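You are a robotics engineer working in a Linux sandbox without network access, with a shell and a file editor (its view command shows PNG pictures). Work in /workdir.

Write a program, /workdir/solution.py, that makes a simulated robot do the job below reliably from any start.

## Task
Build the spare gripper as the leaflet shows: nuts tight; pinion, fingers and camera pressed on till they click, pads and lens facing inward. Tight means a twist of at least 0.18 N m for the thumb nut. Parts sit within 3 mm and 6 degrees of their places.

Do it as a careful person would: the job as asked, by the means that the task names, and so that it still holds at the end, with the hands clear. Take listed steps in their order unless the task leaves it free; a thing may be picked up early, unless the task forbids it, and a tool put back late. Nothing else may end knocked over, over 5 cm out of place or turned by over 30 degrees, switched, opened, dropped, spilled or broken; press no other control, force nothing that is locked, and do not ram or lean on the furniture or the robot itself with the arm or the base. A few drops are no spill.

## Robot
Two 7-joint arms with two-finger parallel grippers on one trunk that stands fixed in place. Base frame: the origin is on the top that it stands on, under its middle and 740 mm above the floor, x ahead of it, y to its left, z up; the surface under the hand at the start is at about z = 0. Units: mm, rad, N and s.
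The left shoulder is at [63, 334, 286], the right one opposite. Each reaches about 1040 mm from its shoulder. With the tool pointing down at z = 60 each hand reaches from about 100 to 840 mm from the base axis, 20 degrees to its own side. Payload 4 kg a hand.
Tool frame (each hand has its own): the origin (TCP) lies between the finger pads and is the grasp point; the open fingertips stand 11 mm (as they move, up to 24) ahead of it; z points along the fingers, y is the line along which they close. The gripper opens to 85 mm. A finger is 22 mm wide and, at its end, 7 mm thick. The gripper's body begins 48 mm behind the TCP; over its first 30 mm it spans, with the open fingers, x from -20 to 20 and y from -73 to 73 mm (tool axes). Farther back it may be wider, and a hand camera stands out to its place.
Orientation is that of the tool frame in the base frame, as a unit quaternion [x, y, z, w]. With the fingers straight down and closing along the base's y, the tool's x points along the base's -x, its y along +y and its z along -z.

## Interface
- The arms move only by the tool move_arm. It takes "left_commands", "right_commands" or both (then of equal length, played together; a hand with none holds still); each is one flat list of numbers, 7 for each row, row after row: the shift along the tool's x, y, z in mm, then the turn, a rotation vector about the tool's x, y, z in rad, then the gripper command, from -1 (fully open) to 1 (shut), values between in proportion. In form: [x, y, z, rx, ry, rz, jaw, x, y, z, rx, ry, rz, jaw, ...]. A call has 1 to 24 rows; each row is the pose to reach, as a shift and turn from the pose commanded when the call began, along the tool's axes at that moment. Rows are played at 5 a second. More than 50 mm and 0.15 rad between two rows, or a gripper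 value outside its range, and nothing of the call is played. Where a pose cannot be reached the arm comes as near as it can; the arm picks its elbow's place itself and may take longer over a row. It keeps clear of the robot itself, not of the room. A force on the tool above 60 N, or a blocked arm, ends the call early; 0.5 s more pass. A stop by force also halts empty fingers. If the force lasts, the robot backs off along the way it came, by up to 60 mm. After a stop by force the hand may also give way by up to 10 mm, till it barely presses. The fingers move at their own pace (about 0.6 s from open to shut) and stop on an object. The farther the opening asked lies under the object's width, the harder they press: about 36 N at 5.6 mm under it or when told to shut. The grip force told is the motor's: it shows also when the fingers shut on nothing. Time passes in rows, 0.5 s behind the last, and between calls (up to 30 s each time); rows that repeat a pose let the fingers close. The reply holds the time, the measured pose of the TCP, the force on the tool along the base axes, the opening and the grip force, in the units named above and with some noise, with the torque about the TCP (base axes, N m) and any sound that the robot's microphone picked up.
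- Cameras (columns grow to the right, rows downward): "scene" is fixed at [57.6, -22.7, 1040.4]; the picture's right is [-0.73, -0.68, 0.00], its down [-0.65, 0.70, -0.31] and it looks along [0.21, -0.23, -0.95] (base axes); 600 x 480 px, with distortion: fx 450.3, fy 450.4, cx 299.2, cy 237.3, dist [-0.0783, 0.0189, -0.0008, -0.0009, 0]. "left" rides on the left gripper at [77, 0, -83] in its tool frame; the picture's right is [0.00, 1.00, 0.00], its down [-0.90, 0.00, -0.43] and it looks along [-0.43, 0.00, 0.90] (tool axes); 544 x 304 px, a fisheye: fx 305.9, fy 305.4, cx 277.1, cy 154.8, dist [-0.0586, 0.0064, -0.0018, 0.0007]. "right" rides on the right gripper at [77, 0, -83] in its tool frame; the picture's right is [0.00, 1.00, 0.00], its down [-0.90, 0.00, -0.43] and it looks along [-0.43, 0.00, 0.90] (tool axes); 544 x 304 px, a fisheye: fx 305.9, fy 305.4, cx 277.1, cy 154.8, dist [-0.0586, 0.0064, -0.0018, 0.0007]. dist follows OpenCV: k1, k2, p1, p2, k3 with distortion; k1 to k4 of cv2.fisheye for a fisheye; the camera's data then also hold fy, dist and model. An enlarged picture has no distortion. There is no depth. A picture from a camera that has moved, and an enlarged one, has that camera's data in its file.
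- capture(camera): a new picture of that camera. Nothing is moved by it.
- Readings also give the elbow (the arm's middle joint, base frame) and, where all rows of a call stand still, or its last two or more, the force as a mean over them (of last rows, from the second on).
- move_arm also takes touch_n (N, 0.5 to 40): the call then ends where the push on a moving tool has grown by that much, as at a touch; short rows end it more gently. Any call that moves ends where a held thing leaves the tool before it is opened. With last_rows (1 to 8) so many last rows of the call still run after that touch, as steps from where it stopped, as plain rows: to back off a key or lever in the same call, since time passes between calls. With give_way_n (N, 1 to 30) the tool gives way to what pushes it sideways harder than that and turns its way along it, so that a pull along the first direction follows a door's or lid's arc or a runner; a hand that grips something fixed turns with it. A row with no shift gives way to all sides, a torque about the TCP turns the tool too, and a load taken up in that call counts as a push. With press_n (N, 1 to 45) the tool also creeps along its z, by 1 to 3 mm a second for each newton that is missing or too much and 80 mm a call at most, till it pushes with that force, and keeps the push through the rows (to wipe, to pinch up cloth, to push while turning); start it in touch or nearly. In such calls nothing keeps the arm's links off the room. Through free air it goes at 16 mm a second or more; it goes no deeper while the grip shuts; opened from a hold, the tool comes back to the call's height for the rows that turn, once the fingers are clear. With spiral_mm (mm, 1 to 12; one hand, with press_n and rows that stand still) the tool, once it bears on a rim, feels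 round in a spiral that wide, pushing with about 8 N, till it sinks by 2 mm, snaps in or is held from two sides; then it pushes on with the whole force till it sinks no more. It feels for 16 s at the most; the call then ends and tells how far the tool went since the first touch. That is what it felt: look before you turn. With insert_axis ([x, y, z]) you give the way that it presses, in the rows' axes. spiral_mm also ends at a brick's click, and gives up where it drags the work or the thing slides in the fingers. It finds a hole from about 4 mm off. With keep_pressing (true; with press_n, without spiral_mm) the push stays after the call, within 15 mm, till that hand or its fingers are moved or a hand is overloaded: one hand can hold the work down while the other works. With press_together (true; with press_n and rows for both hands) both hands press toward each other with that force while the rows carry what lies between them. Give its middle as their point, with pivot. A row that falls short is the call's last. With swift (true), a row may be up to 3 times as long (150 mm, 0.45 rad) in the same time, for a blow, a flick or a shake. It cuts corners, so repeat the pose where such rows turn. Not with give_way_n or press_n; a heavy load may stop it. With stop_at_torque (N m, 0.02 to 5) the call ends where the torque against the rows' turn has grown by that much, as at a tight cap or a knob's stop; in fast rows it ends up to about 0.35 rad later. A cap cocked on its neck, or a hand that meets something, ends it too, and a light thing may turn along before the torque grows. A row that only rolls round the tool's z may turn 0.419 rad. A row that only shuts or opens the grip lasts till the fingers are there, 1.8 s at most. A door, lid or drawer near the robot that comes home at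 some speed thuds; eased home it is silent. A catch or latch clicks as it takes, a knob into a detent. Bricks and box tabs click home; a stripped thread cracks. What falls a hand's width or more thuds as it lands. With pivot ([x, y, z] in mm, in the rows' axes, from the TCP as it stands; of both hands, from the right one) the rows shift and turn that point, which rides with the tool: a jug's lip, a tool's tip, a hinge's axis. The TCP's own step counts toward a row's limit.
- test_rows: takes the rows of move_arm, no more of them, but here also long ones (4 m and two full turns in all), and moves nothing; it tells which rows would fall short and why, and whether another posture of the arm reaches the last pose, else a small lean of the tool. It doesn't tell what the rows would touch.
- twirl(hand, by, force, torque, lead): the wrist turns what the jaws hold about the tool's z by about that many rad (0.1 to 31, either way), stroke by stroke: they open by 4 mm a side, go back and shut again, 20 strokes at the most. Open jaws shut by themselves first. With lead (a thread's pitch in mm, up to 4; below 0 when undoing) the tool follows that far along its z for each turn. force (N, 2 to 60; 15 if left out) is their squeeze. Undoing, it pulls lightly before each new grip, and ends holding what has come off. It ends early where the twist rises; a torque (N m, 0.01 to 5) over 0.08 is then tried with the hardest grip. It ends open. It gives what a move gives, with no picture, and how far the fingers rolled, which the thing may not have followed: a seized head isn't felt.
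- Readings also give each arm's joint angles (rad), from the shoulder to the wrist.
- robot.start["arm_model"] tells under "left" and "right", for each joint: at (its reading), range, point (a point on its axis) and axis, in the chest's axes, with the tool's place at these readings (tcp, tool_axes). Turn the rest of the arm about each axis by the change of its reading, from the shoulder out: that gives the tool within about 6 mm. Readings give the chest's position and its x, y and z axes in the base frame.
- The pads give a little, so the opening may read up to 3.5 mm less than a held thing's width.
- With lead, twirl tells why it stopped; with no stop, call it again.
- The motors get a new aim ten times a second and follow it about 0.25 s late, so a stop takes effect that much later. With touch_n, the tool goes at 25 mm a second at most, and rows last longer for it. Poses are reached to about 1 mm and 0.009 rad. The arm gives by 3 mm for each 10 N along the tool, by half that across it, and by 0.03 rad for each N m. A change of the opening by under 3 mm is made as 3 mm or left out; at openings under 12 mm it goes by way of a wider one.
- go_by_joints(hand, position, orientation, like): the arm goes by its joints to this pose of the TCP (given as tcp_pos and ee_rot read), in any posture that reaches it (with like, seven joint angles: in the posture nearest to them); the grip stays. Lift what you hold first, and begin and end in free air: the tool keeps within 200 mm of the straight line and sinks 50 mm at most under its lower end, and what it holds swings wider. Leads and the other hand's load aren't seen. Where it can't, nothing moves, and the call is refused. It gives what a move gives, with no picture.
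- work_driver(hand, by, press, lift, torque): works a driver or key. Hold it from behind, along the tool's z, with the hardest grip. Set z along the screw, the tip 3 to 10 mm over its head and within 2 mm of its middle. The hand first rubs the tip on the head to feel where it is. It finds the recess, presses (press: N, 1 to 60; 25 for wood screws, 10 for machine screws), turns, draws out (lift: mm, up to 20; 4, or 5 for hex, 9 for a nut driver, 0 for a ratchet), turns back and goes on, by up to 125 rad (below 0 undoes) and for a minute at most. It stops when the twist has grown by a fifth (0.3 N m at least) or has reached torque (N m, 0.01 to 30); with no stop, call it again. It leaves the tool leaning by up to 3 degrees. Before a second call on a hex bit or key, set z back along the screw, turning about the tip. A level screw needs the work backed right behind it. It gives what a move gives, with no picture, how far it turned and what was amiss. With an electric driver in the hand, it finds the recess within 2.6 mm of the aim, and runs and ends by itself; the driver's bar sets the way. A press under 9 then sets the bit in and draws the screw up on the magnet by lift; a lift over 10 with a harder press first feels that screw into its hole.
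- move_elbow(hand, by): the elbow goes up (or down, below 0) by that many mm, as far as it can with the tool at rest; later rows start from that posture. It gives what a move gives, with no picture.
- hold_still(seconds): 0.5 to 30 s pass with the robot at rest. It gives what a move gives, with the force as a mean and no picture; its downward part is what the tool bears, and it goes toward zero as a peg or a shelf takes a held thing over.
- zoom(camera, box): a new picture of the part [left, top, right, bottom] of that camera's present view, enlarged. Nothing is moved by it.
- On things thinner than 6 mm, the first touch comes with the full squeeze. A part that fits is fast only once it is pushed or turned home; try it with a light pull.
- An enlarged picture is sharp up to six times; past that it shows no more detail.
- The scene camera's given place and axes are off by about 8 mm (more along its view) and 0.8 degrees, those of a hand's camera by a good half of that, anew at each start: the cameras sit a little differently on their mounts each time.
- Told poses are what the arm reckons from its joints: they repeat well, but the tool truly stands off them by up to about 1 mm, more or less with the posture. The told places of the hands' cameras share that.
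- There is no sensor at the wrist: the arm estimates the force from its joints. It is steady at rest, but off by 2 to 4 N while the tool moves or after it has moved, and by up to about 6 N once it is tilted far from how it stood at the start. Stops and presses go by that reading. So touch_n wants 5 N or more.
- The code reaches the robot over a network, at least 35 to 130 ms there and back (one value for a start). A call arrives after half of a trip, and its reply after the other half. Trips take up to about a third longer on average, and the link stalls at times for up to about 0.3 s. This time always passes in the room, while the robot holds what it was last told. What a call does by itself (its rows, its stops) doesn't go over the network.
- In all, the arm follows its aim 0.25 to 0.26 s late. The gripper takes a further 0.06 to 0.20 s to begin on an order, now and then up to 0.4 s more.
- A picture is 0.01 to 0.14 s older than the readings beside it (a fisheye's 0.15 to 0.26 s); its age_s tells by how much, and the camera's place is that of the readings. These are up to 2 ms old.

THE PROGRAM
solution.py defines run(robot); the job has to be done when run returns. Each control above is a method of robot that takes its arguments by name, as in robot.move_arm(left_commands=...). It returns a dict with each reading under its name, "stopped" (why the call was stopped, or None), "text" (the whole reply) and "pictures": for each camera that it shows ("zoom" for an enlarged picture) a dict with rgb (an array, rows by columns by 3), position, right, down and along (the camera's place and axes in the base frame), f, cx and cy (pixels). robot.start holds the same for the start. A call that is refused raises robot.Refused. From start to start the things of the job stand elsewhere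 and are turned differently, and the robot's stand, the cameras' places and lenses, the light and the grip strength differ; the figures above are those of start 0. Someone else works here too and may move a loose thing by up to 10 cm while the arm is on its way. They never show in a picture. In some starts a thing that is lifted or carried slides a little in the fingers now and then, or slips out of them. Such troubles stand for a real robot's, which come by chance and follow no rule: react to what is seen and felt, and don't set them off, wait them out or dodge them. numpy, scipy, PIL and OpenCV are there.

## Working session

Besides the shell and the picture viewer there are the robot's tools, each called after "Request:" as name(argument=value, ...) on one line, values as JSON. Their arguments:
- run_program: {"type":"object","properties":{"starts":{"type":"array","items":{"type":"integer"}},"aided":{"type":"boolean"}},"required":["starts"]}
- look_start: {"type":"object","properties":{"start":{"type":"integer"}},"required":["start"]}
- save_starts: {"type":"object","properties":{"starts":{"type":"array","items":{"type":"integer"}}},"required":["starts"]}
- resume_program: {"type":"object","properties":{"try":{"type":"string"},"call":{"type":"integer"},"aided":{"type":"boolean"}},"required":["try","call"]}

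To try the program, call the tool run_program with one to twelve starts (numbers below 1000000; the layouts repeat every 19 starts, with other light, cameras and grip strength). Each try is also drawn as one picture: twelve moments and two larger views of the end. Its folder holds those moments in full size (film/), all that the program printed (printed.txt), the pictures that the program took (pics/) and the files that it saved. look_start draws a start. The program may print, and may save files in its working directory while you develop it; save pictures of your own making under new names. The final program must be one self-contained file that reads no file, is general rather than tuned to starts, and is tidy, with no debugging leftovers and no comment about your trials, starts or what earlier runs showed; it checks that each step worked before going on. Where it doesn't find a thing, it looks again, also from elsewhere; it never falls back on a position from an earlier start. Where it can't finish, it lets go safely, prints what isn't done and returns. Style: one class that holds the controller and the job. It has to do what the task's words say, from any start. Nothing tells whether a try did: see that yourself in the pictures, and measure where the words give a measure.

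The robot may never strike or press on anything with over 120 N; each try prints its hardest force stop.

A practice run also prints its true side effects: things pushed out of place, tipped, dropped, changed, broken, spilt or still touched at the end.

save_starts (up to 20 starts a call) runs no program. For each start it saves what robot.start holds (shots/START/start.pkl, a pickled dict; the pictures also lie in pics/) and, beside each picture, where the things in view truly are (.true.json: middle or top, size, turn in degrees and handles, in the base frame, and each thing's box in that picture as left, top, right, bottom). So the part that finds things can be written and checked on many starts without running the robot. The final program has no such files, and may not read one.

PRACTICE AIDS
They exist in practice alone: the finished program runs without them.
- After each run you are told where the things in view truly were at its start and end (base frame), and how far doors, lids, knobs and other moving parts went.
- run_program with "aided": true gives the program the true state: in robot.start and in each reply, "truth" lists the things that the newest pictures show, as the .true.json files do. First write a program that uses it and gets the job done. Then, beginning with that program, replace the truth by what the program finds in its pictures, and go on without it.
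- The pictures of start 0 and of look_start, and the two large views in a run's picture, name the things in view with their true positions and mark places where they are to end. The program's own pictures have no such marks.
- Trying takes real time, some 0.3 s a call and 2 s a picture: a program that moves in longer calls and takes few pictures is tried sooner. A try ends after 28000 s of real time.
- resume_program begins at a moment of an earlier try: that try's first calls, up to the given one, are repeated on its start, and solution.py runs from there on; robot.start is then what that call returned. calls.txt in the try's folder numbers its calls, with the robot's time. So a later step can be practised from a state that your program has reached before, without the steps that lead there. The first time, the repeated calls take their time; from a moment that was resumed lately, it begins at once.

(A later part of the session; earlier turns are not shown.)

```bash
cd /workdir; cat src/b_models.py; cat dev/devrun.py; cat dev/h.py
```

```text
# ---------------------------------------------------------------- the kit
# The housing's frame: origin on the table under the motor's axis, x along the racks, y toward the bracket.

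HALF = turn(Z, 180)
OVER = turn(X, 180)


def moved(T, solids):
    return [(apply(T, corners), paint) for corners, paint in solids]


def doubled(solids):
    """Solids together with their copies half a turn round z."""
    return solids + moved(HALF, solids)


def hold(centre, across, width, depths, skews=(0,)):
    """A place to grip: the axis that the jaws close along, and how far their tips may lie past and beside a centre."""
    ahead = -Z if across[2] == 0 else X
    return Record(T=pose(centre, np.c_[np.cross(across, ahead), across, ahead]), width=width,
                  offsets=[(rank, skew, depth) for rank, depth in enumerate(depths) for skew in skews])


def kind(name, solids, holds, alike=(np.eye(4),), body=None, floors=(3,), slides=False):
    """A kind of part.

    alike lists the turns that leave it the same, body is a plainer shape for keeping clear, and floors are the
    heights that it may lie at: on the bench, or in a stand of its own. Some kinds slide along x once they are fitted.
    """
    form = shape(body or solids)
    counts = np.ceil((form.high - form.low) / 29)
    cell = (form.high - form.low) / counts
    balls = form.low + cell * (np.array(list(np.ndindex(*counts.astype(int)))) + 0.5)
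    return Record(name=name, look=shape(solids), paint=solids[0][1], form=form, holds=holds, alike=list(alike),
                  balls=balls, ball_radius=np.linalg.norm(cell) / 2, top=(0, 0, form.high[2]),
                  period=360 / sum(same[2, 2] > 0 for same in alike), floors=floors, slides=slides)


def wheel(count, height):
    return [turn(Z, 360 * k / count) @ flip for flip in (np.eye(4), shift(z=height) @ OVER) for k in range(count)]


STUD_X, SOCKET_Y, MAT_TOP = 74.1, 60.1, 6.0
HOUSING = shape([(c, "metal") for c in (
    box(-94.6, 94.6, -49.3, 74.1, MAT_TOP, 18), box(-22.9, 22.9, -28, 28, 18, 23.6),
    box(-17.9, -12.5, 51.2, 69.1, 18, 41.6), box(12.5, 17.9, 51.2, 69.1, 18, 41.6),
    box(-12.5, 12.5, 51.2, 55.7, 18, 41.6), box(-12.5, 12.5, 64.5, 69.1, 18, 41.6))] + doubled([(c, "metal") for c in (
        box(22.9, 86, -28, 28, 18, 61.8), box(48.8, 86, -28, 28, 61.8, 72), box(22.5, 49.9, 24, 28, 61.8, 72, top=1),
        box(22.5, 49.9, -28, -24, 61.8, 72, top=1), box(22.5, 49.9, -13, -7.55, 61.8, 69, top=1),
        box(-22.9, 22.9, 15.5, 20.6, 23.6, 30.5, top=1), lathe([(3, 72), (3, 86.2), (2, 87.2)], x=STUD_X))]))

MOTOR = kind("motor", [(box(-22, 22, -15, 15, 0, 35.2, foot=1.5, steep=1.5), "dark"), (disc(7.1, 35.2, 38.2), "steel"),
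                       (lathe([(3, 38.2), (3, 45), (2, 46.4)]), "steel")]
             + doubled([(box(-17.1, 17.1, 15, 15.05, 13.3, 25.6), "label")]),
             [hold((x, 0, 24), Y, 30, (9, 3)) for x in (0, -9, 9)] + [hold((0, 0, 20), X, 44, (9, 3))],
             [np.eye(4), HALF])
TOOTH = np.array([[x, y, z] for z in (0, 9) for x, y in ((11.3, -1.46), (11.3, 1.46), (13.27, 0.54), (13.27, -0.54))])
PINION = kind("pinion", [(disc(11.6, 0, 9, sides=20), "brass"), (disc(3.3, -0.03, 9.03), "hole")]
              + [(apply(turn(Z, 18 * k), TOOTH), "brass") for k in range(20)],
              [hold((0, 0, 4.5), apply(turn(Z, yaw), Y), 26, (3.5, 2.3, 1.1, -0.2), (0, -4, 4, -8, 8)) for yaw in (0, 9)],
              wheel(20, 9), [(disc(13, 0, 9, sides=20), "brass")])
RACK = kind("rack", [(box(-8, 76.1, -23.6, -13.2, 0, 9.1, foot=1), "cream"), (box(-8, 8.1, -14.2, 7.1, 0, 9.1, foot=1), "cream"),
                     (box(-6, 6, -6, 6, 9.1, 32.1, top=1.45, steep=1.6), "cream")],
            [hold((0, 0, 21), axis, 12, (9, 6, 3)) for axis in (Y, X)] + [hold((36, -17.7, 4.5), Y, 11.6, (3.3, 2, 0.5, -1), (0, -7, 7))],
            slides=True)
COVER = kind("cover", [(box(-86, 86, -27.8, 27.8, 0, 5), "dark")]
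             + doubled([(disc(3.8, -0.03, 5.03, x=STUD_X), "hole"), (box(20.4, 47.7, -7.3, 7.3, -0.03, 5.03), "hole")]),
             [hold((0, 0, 2.5), Y, 56, (7, 4, 1.2, -0.5))], wheel(2, 5), floors=(18, 3))
NUT = kind("nut", [(disc(13.1, 5, 16, sides=12), "steel"), (disc(7, 0, 5), "steel"), (disc(3.3, -0.03, 16.03), "hole")],
           [hold((0, 0, 9), apply(turn(Z, 15), Y), 25.2, (6.5, 4.5, 2.5, 0.5))], wheel(12, 16)[:12])
FINGER = kind("finger", [(box(-10.9, 10.9, -10.9, 10.9, 0, 20.8), "orange"), (box(8.9, 11.7, -8.4, 8.4, 36.3, 66.6), "dark"),
                         (np.array(slab(-10.85, 8.9, -8.6, 8.6, 20.8) + slab(2.1, 8.9, -8.6, 8.6, 67.7)), "orange"),
                         (box(-6.4, 6.4, -6.4, 6.4, -0.03, 1), "hole")],
              [hold((3, 0, 46), Y, 17.7, (13, 6))] + [hold((0, 0, 13), axis, 22, (7, 4, 1)) for axis in (X, Y)], slides=True)
BRACKET = kind("bracket", [(box(-12, 12, -4, 4, 0, 65), "blue"), (box(-6, 6, -4, 4, 65, 75, top=1.15, steep=1.6), "blue")],
               [hold((0, 0, 52), X, 24, (12, 2.8, 1.5, 0), (0, -4, 4, -7, 7)), hold((0, 0, 52), Y, 8, (12,))], [np.eye(4), HALF],
               floors=(9, 3))
CAMERA = kind("camera", [(box(-18.9, 18.9, -11.9, 11.9, 0, 29.9), "grey"), (box(-6.4, 6.4, -4.4, 4.4, -0.03, 1), "hole"),
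                         (apply(shift(z=18) @ turn(X, 90), disc(9, 11.9, 17, sides=24)), "dark")],
              [hold((0, 0, 16), X, 38, (9, 4)), hold((0, 0, 15), Z, 30, (9, 4))])

KINDS = {k.name: k for k in (MOTOR, PINION, RACK, COVER, NUT, FINGER, BRACKET, CAMERA)}


@lru_cache(maxsize=None)
def rests(name):
    """The poses in which a kind of part can lie on a level top, with its middle over the origin."""
    kind, found = KINDS[name], []
    solids = [corners for corners, paint in kind.form.solids if paint != "hole"]
    corners = np.concatenate(solids)
    centre = np.average([c.mean(0) for c in solids], 0, [ConvexHull(c).volume for c in solids])
    for plane in sorted(ConvexHull(corners).equations, key=lambda plane: plane[2]):
        T = aligning(plane[:3], -Z)
        points = apply(T, corners)
        foot = ConvexHull(points[points[:, 2] < points[:, 2].min() + 0.1, :2], qhull_options="QJ")
        steady = (foot.equations @ np.r_[apply(T, centre)[:2], 1]).max() < -0.7
        if steady and all(angle(same[:3, :3] @ plane[:3], -P[2, :3]) > 8 for P in found for same in kind.alike):
            found.append(shift(*-apply(T, kind.form.middle)[:2], -points[:, 2].min()) @ T)
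    return found


def nearest_alike(kind, T, wanted):
    """The same pose of a part, named so that it lies nearest to a wanted one."""
    return max((T @ same for same in kind.alike), key=lambda P: np.trace(P[:3, :3].T @ wanted[:3, :3]))


def step(name, part, seat, entry, caught, on=None, button=None, thread=0.0):
    """A step of the leaflet.

    The seat is given in the frame of the housing, or of the part of the step named by `on`. The part meets its
    guides `entry` over the seat, and they hold it from `caught` on. It is clicked home by a push on its `button`,
    or screwed down by `thread`.
    """
    return Record(name=name, kind=part, seat=seat, entry=entry, caught=caught, on=on, button=button, thread=thread)


STEPS = [step("motor", MOTOR, shift(z=24), 48, 4.5),
         step("pinion", PINION, shift(z=38.4), 9, 4.5, "motor", (0, 0, 9)),
         step("first rack", RACK, shift(-34, 0, 62), 11, 5),
         step("second rack", RACK, HALF @ shift(-34, 0, 62), 11, 5),
         step("cover", COVER, shift(z=72), 22, 8),
         step("first nut", NUT, shift(STUD_X, 0, 77), 5, 2.8, thread=6),
         step("second nut", NUT, shift(-STUD_X, 0, 77), 5, 2.8, thread=6),
         step("first finger", FINGER, shift(z=16), 16, 9, "first rack", (5.5, 0, 67.6)),
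         step("second finger", FINGER, shift(z=16), 16, 9, "second rack", (5.5, 0, 67.6)),
         step("bracket", BRACKET, shift(0, SOCKET_Y, 22), 20, 11),
         step("camera", CAMERA, shift(z=65), 10, 5, "bracket", (0, 0, 30))]

# The bench round the housing, as (x0, x1, y0, y1): its top, the kit's mat and the mat of the kit next to it.
TABLE, MAT, NEXT_MAT = (-1200, 565, -337, 563), (-290, 290, -87, 133), (-950, -330, -85, 133)
FLOORS = [shape([(c, "bench")]) for c in (box(*TABLE, -60, 0), box(*MAT, 0, MAT_TOP), box(*NEXT_MAT, 0, MAT_TOP))]
WALLS = [shape([(c, "wall")]) for c in (box(-1200, 760, 550, 750, 0, 1500), box(560, 760, -900, 750, 0, 1500))]
RAILS = shape([(box(x, x + 10, 73, 127, MAT_TOP, 17.5), "bench") for x in (135, 235)])
FITTINGS = [shape([(c, "bench")]) for c in (
    box(222, 258, 7.5, 33.5, MAT_TOP, 24), box(-377, -347, -79, 128, 0, 24), box(-367, -358, -73, 123, 0, 151),
    box(-950, -377, -85, 133, 0, 45), box(-835, -405, 350, 560, 0, 270))]
LEAFLET = shape([(np.array(slab(-210, 210, -97, 97, 0) + slab(-210, 210, 36, 42, 266)), "paper")])
ROUND_LEAFLET = shape([(np.array(slab(-218, 218, -102, 105, 0) + slab(-218, 218, 31, 50, 272)), "paper")])


# ---------------------------------------------------------------- the robot's shape

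def tip(width):
    """How far the fingertips stand ahead of the TCP at an opening."""
    return np.sqrt(57.15 ** 2 - (width / 2 - 5.5) ** 2) - 32.8


def pad_solids(width):
    rim = [(s * x, z + tip(width)) for x, z in ((11, -37.5), (11, -3), (10.1, -0.9), (8, 0)) for s in (1, -1)]
    return [(np.array([[x, width / 2 + y, z] for y in sides for x, z in rim]), paint)
            for sides, paint in (((0, 1.55), "dark"), ((1.55, 6.6), "steel"))]


@lru_cache(maxsize=None)
def hand_shape(width):
    """The hand in the tool's frame, at an opening."""
    y, z, out = width / 2, tip(width), 63 + width / 8.5
    links = slab(-14, 14, y + 2, y + 18, z - 38) + slab(-14, 14, y + 2, y + 31, z - 44)
    links += slab(-19, 19, 10, out, -65) + slab(-19, 19, 10, out, -88)
    return shape(doubled(pad_solids(width) + [(box(-7.5, 7.5, y + 6, y + 13.5, z - 40, z - 6), "dark"),
                                              (np.array(links), "dark")])
                 + [(c, "dark") for c in (box(-20, 20, -40, 40, -100, -46), disc(40, -230, -85, sides=10),
                                          box(-56, -32, -18, 18, -118, -80), box(30, 97, -15, 15, -140, -78),
                                          box(35, 80, -46, 46, -165, -138))])


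MAST = [shape([(c, "robot") for c in solids]) for solids in (
    [disc(52, 0, 48), box(-34, 34, -34, 34, 47, 89), box(-82, 73, -27, 27, 88, 108), disc(35, 88, 120, x=-82)],
    [np.r_[lathe([(20, 100)], sides=8), lathe([(20, 980)], x=-218, sides=8)]], [box(-260, 120, -70, 70, 960, 1150)])]
PEDESTAL = shape([(disc(50, 0, 215, sides=12), "robot"), (disc(64, 215, 340, sides=12), "robot")])
LIMB = shape([(lathe([(30, -58), (62, -24), (62, 24), (30, 58)], sides=8), "robot")])
CAMERA_TURN = Rotation.from_euler("xyz", (-25.5, 0, 90), degrees=True).as_matrix()
CAMERA_PLACE = pose((77, 0, -82.5), CAMERA_TURN)



import time, pickle, os, traceback
np.set_printoptions(precision=2, suppress=True, linewidth=220)
_log = open('log.txt', 'w')
def log(*a):
    _log.write(' '.join(('%.2f' % x) if isinstance(x, float) else str(x) for x in a) + '\n'); _log.flush()
NAMES = {'servo motor':'motor','brass pinion':'pinion','toothed rack':'rack','slotted cover':'cover','thumb nut':'nut','gripper finger':'finger','camera bracket':'bracket','wrist camera':'camera'}
def tw(T): 
    s = twist_of(T); return np.r_[s[:3], np.degrees(s[3:])]
def slim(view): return {k: v for k, v in vars(view).items() if k not in ('image', 'blinds', 'mask')}
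def draw(view, items, name, blinds=()):
    pickle.dump(dict(slim(view), fit=items[0][1] if items else None), open(name + '.v', 'wb'))
    im = (255 * (view.rgb / 255.) ** .7).astype('uint8')
    for form, T in items:
        m = outline(form, T, view, blinds, spacing=4)
        if not len(m.points): continue
        f = find_edges(view, m, T, 4); miss, tr = match(f, np.zeros(len(m.points)), 2.0)
        for p, t in zip(f.pixels, tr):
            q = np.round(p).astype(int); im[q[1], q[0]:q[0] + 2] = (0, 255, 0) if t > .35 else (255, 0, 0)
    cv2.imwrite(name + '.jpg', im[..., ::-1])
SKIP = ('time:', 'left_', 'right_', 'chest ', 'left joints allow', 'right joints allow')
class Dev(GripperBuilder):
    n = 0; pic = 0; quiet = False; last = None
    def H(self, P): return apply(inverse(self.housing.T), P) if self.housing else P
    def vs_truth(self, kind, T):
        ts = [t for t in self.now.get('truth') or [] if NAMES.get(t['name']) == kind.name]; c = apply(T, kind.form.middle)
        if not ts: return ''
        t = min(ts, key=lambda t: np.linalg.norm(t['centre'] - c)); return 'TRUE %s tilt %s' % ((t['centre'] - c).round(1), t['tilt'])
    def call(self, control, **a):
        self.n += 1
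        try: r = super().call(control, **a)
        except RuntimeError as e: log('  #%d' % self.n, e); raise
        h = a.get('hand', self.hand)
        if r.get('truth') and self.housing:
            for t in r['truth']:
                if t['name'] == 'gripper housing': self.true_housing = t
        extra = ' | '.join(l for l in r['text'].split('\n') if l.strip() and not l.startswith(SKIP))
        opts = {k: v for k, v in a.items() if not k.endswith('commands') and k not in ('hand', 'position', 'orientation', 'like', 'camera', 'box', 'insert_axis', 'pivot')}
        if control not in ('zoom', 'capture'):
            Tl = self.tool(h)
            log('  #%d' % self.n, self.now['time'], control[:5], h[0], opts or '', self.H(Tl[:3, 3]), 'lean %.0f' % lean(Tl), 'F', self.now[h + '_force'], 'M', self.now[h + '_wrist_torque'], 'w', self.now[h + '_width'], 'g', self.now[h + '_gripper_force'], np.round(self.joints(h), 2) if control in ('go_by_joints',) else '', extra.replace('the force on the tool changed by as much as was asked; the commanded pose now lies on the row\'s line, as far along as the tool got', 'TOUCH')[:400])
        if r.get('stopped') and 'as much as was asked' not in r['stopped'] and 'stop_at_torque' not in a: log('STOPPED', self.n, control, r['stopped'][:150])
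        return r
    def allblinds(self, thing): return self.blinds(thing) + ([(self.load.part.form, self.tool() @ inverse(self.load.grip))] if self.load else [])
    def refine(self, thing, T0, views, slack, schedule):
        fit = super().refine(thing, T0, views, slack, schedule)
        nm = thing.kind.name if hasattr(thing, 'kind') else 'housing'; self.last = views
        if not self.quiet or nm == 'housing':
            self.pic += 1; log('fit', self.pic, nm, 'share', fit.share, 'len %.0f' % fit.length, 'change', tw(inverse(T0) @ fit.T))
            for i, v in enumerate(views): draw(v, [(thing.kind.look if hasattr(thing, 'kind') else thing.form, fit.T)], 'f%03d_%d_%s' % (self.pic, i, nm), self.allblinds(thing))
        return fit
    def identify(self, kinds, views, near, spread, without=()):
        t = time.process_time(); F = super().identify(kinds, views, near, spread, without); self.pic += 1
        log('ident', self.pic, self.H(near).round(), [k.name for k in kinds], *['%s %.2f/%.0f' % (f.kind.name, f.share, merit(f)) for f in F[:3]], self.vs_truth(F[0].kind, F[0].T) if F else '', 'cpu', time.process_time() - t)
        for i, v in enumerate(views): draw(v, [(f.kind.look, f.T) for f in F[:1]], 'f%03d_%d_ident' % (self.pic, i), self.blinds(*without))
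        return F
    def spot_parts(self, view):
        self.pic += 1; n = self.pic; r = super().spot_parts(view); draw(view, [(p.kind.look, p.T) for p in self.parts], 'f%03d_wide' % n)
        log('survey', n, len(self.parts), 'parts'); return r
    def locate(self, kind):
        p = super().locate(kind); log('LOCATED', p.kind.name, self.H(apply(p.T, p.form.middle)), 'tilt %.0f' % angle(p.T[:3, 2], Z), self.vs_truth(p.kind, p.T)); return p
    def report(self, text):
        log('TROUBLE', text); print('#%d' % self.n, text)
        if ': ' in text: self.save('trouble%d' % self.n)
    def calibrate(self, hand):
        s = super().calibrate(hand); log('calib', s, tw(inverse(CAMERA_PLACE) @ self.mount[hand]))
    def route(self, hand, goal):
        self.goal_q = goal; t = time.process_time(); r = super().route(hand, goal)
        if time.process_time() - t > 3: log('route', len(r), 'cpu', time.process_time() - t)
        return r
    def swing(self, hand, goal, T=None):
        try: super().swing(hand, goal, T)
        except RuntimeError: log('SWING', hand, self.joints(hand).tolist(), goal.round(3).tolist(), self.joints(OTHER[hand]).tolist()); raise
    def plan(self, part, target):
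        t = time.process_time(); p = super().plan(part, target)
        if not p: self.save('noplan%d' % self.n); return p
        log('plan', p.cost, p.take.hand, 'leans', lean(p.take.T), lean(p.put.T), 'w', p.grip.width, 'gc', p.grip.cost, 'hov %.0f' % gap(p.take.T, p.take.hover)[0], 'to', self.H(p.target[:3, 3]), 'cpu', time.process_time() - t); return p
    def plan_strokes(self, *a):
        t = time.process_time(); r = super().plan_strokes(*a); log('strokes', r[0].hand, lean(r[0].T), r[1], 'cpu', time.process_time() - t); return r
    def check(self, part, step):
        self.quiet = True
        try: off = super().check(part, step)
        finally: self.quiet = False
        self.pic += 1; V = self.last; log('CHECK', self.pic, step.name, off, 'tilt %.1f' % angle(part.T[:3, 2], Z), 'share', fit_pose(part.kind.look, part.T, V, [.1] * 6, (.5,), self.blinds(part)).share, 'clicked', self.clicked, self.vs_truth(part.kind, part.T))
        for i, v in enumerate(V): draw(v, [(part.kind.look, part.T)], 'f%03d_%d_check' % (self.pic, i), self.blinds(part))
        return off
    def withdraw(self):
        if self.now.get('truth') and self.housing and not getattr(self, 'told', 0):
            self.told = 1; nominal = {}; out = []
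            th = getattr(self, 'true_housing', None); Hs = self.site.copy()
            if th: Hs[:2, 3] = (np.array(th['centre']) - Hs[:3, :3] @ HOUSING.middle)[:2]
            for st in STEPS:
                nominal[st.name] = (nominal[st.on] if st.on else Hs) @ st.seat
                c = apply(nominal[st.name], st.kind.form.middle)
                ts = [t for t in self.now['truth'] if NAMES.get(t['name']) == st.kind.name]
                if ts:
                    t = min(ts, key=lambda t: np.linalg.norm(t['centre'] - c)); out.append('%s %s/%s' % (st.name.replace('first ', '1').replace('second ', '2'), ((t['centre'] - c) @ Hs[:3, :3]).round(1), t['tilt']))
            log('FINAL', *out)
        super().withdraw()
    def lower(self, goal, entry):
        self.goal = goal; super().lower(goal, entry); self.left()
    def press(self, *a, **k): super().press(*a, **k); self.left()
    def left(b): log('left', b.H(b.tool()[:3, 3]) - b.H(b.goal[:3, 3]))
    def shoot(self, *a):
        self.last_view = super().shoot(*a); return self.last_view
    def measure_load(self):
        g = self.load.grip; ok = super().measure_load(); view = self.last_view; self.pic += 1; part = self.load.part
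        T = view.tool @ inverse(self.load.grip); c = shift(z=tip(view.width) - 8)
        log('load', self.pic, ok, 'share', fit_pose(part.kind.look, T, [view], [.02] * 6, (.2,)).share, tw(inverse(c) @ inverse(self.load.grip) @ g @ c), self.vs_truth(part.kind, T))
        draw(view, [(part.kind.look, T)], 'f%03d_load_%s' % (self.pic, part.kind.name))
        return ok
    def attempt(self, name, action, *a):
        log('=====', name, self.now['time']); ok = super().attempt(name, action, *a)
        if ok: self.save(name.replace(' ', '_'))
        return ok
    def save(self, name):
        d = {k: v for k, v in vars(self).items() if k not in ('robot', 'now', 'last', 'last_view')}
        d['now'] = {k: v for k, v in self.now.items() if k not in ('pictures', 'truth')}
        pickle.dump(d, open(name + '.pkl', 'wb')); log('SAVED', name, 'call', self.n)
def restore(robot, path):
    b = Dev.__new__(Dev); vars(b).update(pickle.load(open(path, 'rb'))); b.robot = robot
    for p in b.parts: p.kind = KINDS[p.kind.name]; p.form = p.kind.form
    for t in b.fixed:
        if np.array_equal(t.form.corners, RAILS.corners): t.form = RAILS
    return b

def run(robot):
    t0 = time.time()
    try: main(robot)
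    except Exception: log(traceback.format_exc()); print(traceback.format_exc()[-600:])
    log('real', time.time() - t0, time.process_time())
# offline harness: python -i dev/h.py or exec
import os, sys, subprocess, glob, json
os.chdir('/tmp')
_s=''.join(open(f).read().rstrip('\n')+('\n\n' if 'e_job' in f or 'ef_' in f or '/f_' in f or '/g_' in f else '\n\n\n') for f in sorted(glob.glob('/workdir/src/*.py')))
open('/tmp/_all.py','w').write(_s+open('/workdir/dev/devrun.py').read())
exec(compile(open('/tmp/_all.py').read(),'/tmp/_all.py','exec'))
from PIL import Image
def fresh(b):
    b.stand = [Record(form=form, T=np.eye(4)) for form in MAST] + [Record(form=PEDESTAL, T=shift(*arm.shoulder[:2])) for arm in b.arms.values()]
    lf=[t for t in b.fixed if t.form.high[2]==272]; H=b.housing
    frame=b.fixed[1].T
    b.fixed=[H]+[Record(form=form, T=frame) for form in FITTINGS + [RAILS]]+lf
    b.floors=[Record(form=form, T=frame) for form in FLOORS]; b.way=getattr(b,'way',None)
    b.bounds=[Record(form=form, T=frame) for form in WALLS]+[t for t in b.bounds if t.form.high[2]==270]
    return b
def get(run, name=None):
    d='/workdir/runs/'+run
    if name is None: name=max(glob.glob(d+'/trouble*.pkl'), key=lambda f:int(f.split('trouble')[1][:-4]))
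    else: name=d+'/'+name+'.pkl'
    b=GripperBuilder.__new__(GripperBuilder); vars(b).update(vars(restore(None,name))); return fresh(b)
def load_v(f):
    d=pickle.load(open(f,'rb')); v=Record(**d); v.name=f
    v.image=cv2.GaussianBlur(np.log(v.rgb.astype(np.float32)+12),(0,0),0.7); v.blinds=[(hand_shape(round(v.width)),v.tool)]; return v
def wire(view, items, sc=1, gam=.6, col=(0,255,0)):
    im=(255*(view.rgb/255.)**gam).astype('uint8')
    if sc!=1: im=cv2.resize(im,None,fx=sc,fy=sc,interpolation=cv2.INTER_CUBIC)
    for form,T in items:
        m=outline(form,T,view,spacing=3)
        if len(m.points):
            for p in project(view,apply(T,m.points)):
                q=np.round((p+.5)*sc-.5).astype(int); im[q[1],q[0]]=col
    return im
def mont(ims,cols,out='/tmp/m.png'):
    h=max(i.shape[0] for i in ims); w=max(i.shape[1] for i in ims)
    W=np.zeros((h*((len(ims)+cols-1)//cols),w*cols,3),'uint8')
    for k,i in enumerate(ims): W[(k//cols)*h:(k//cols)*h+i.shape[0],(k%cols)*w:(k%cols)*w+i.shape[1]]=i
    Image.fromarray(W).save(out)
def topmap(b, centre=(0,0), half=480, px=480, extra=()):
    sc=px/2/half; im=np.full((px,px,3),255,'uint8'); Hi=inverse(b.site)
    def P(p): q=apply(Hi,p); return np.c_[(q[:,0]-centre[0])*sc+px/2,(centre[1]-q[:,1])*sc+px/2].astype(np.int32)
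    for grp,col in ((b.floors,(200,200,200)),(b.bounds,(150,150,150)),(b.fixed,(0,0,0)),(b.stand[:2]+b.stand[3:],(255,0,0)),(b.parts,(0,0,255)),(extra,(0,160,0))):
        for t in grp:
            for c,_ in t.form.solids: cv2.polylines(im,[cv2.convexHull(P(apply(t.T,c)))],True,col,1)
            if hasattr(t,'kind'): cv2.putText(im,t.kind.name[:3],tuple(int(v) for v in P(t.T[None,:3,3])[0]),0,.35,(0,90,200),1)
    return im
```

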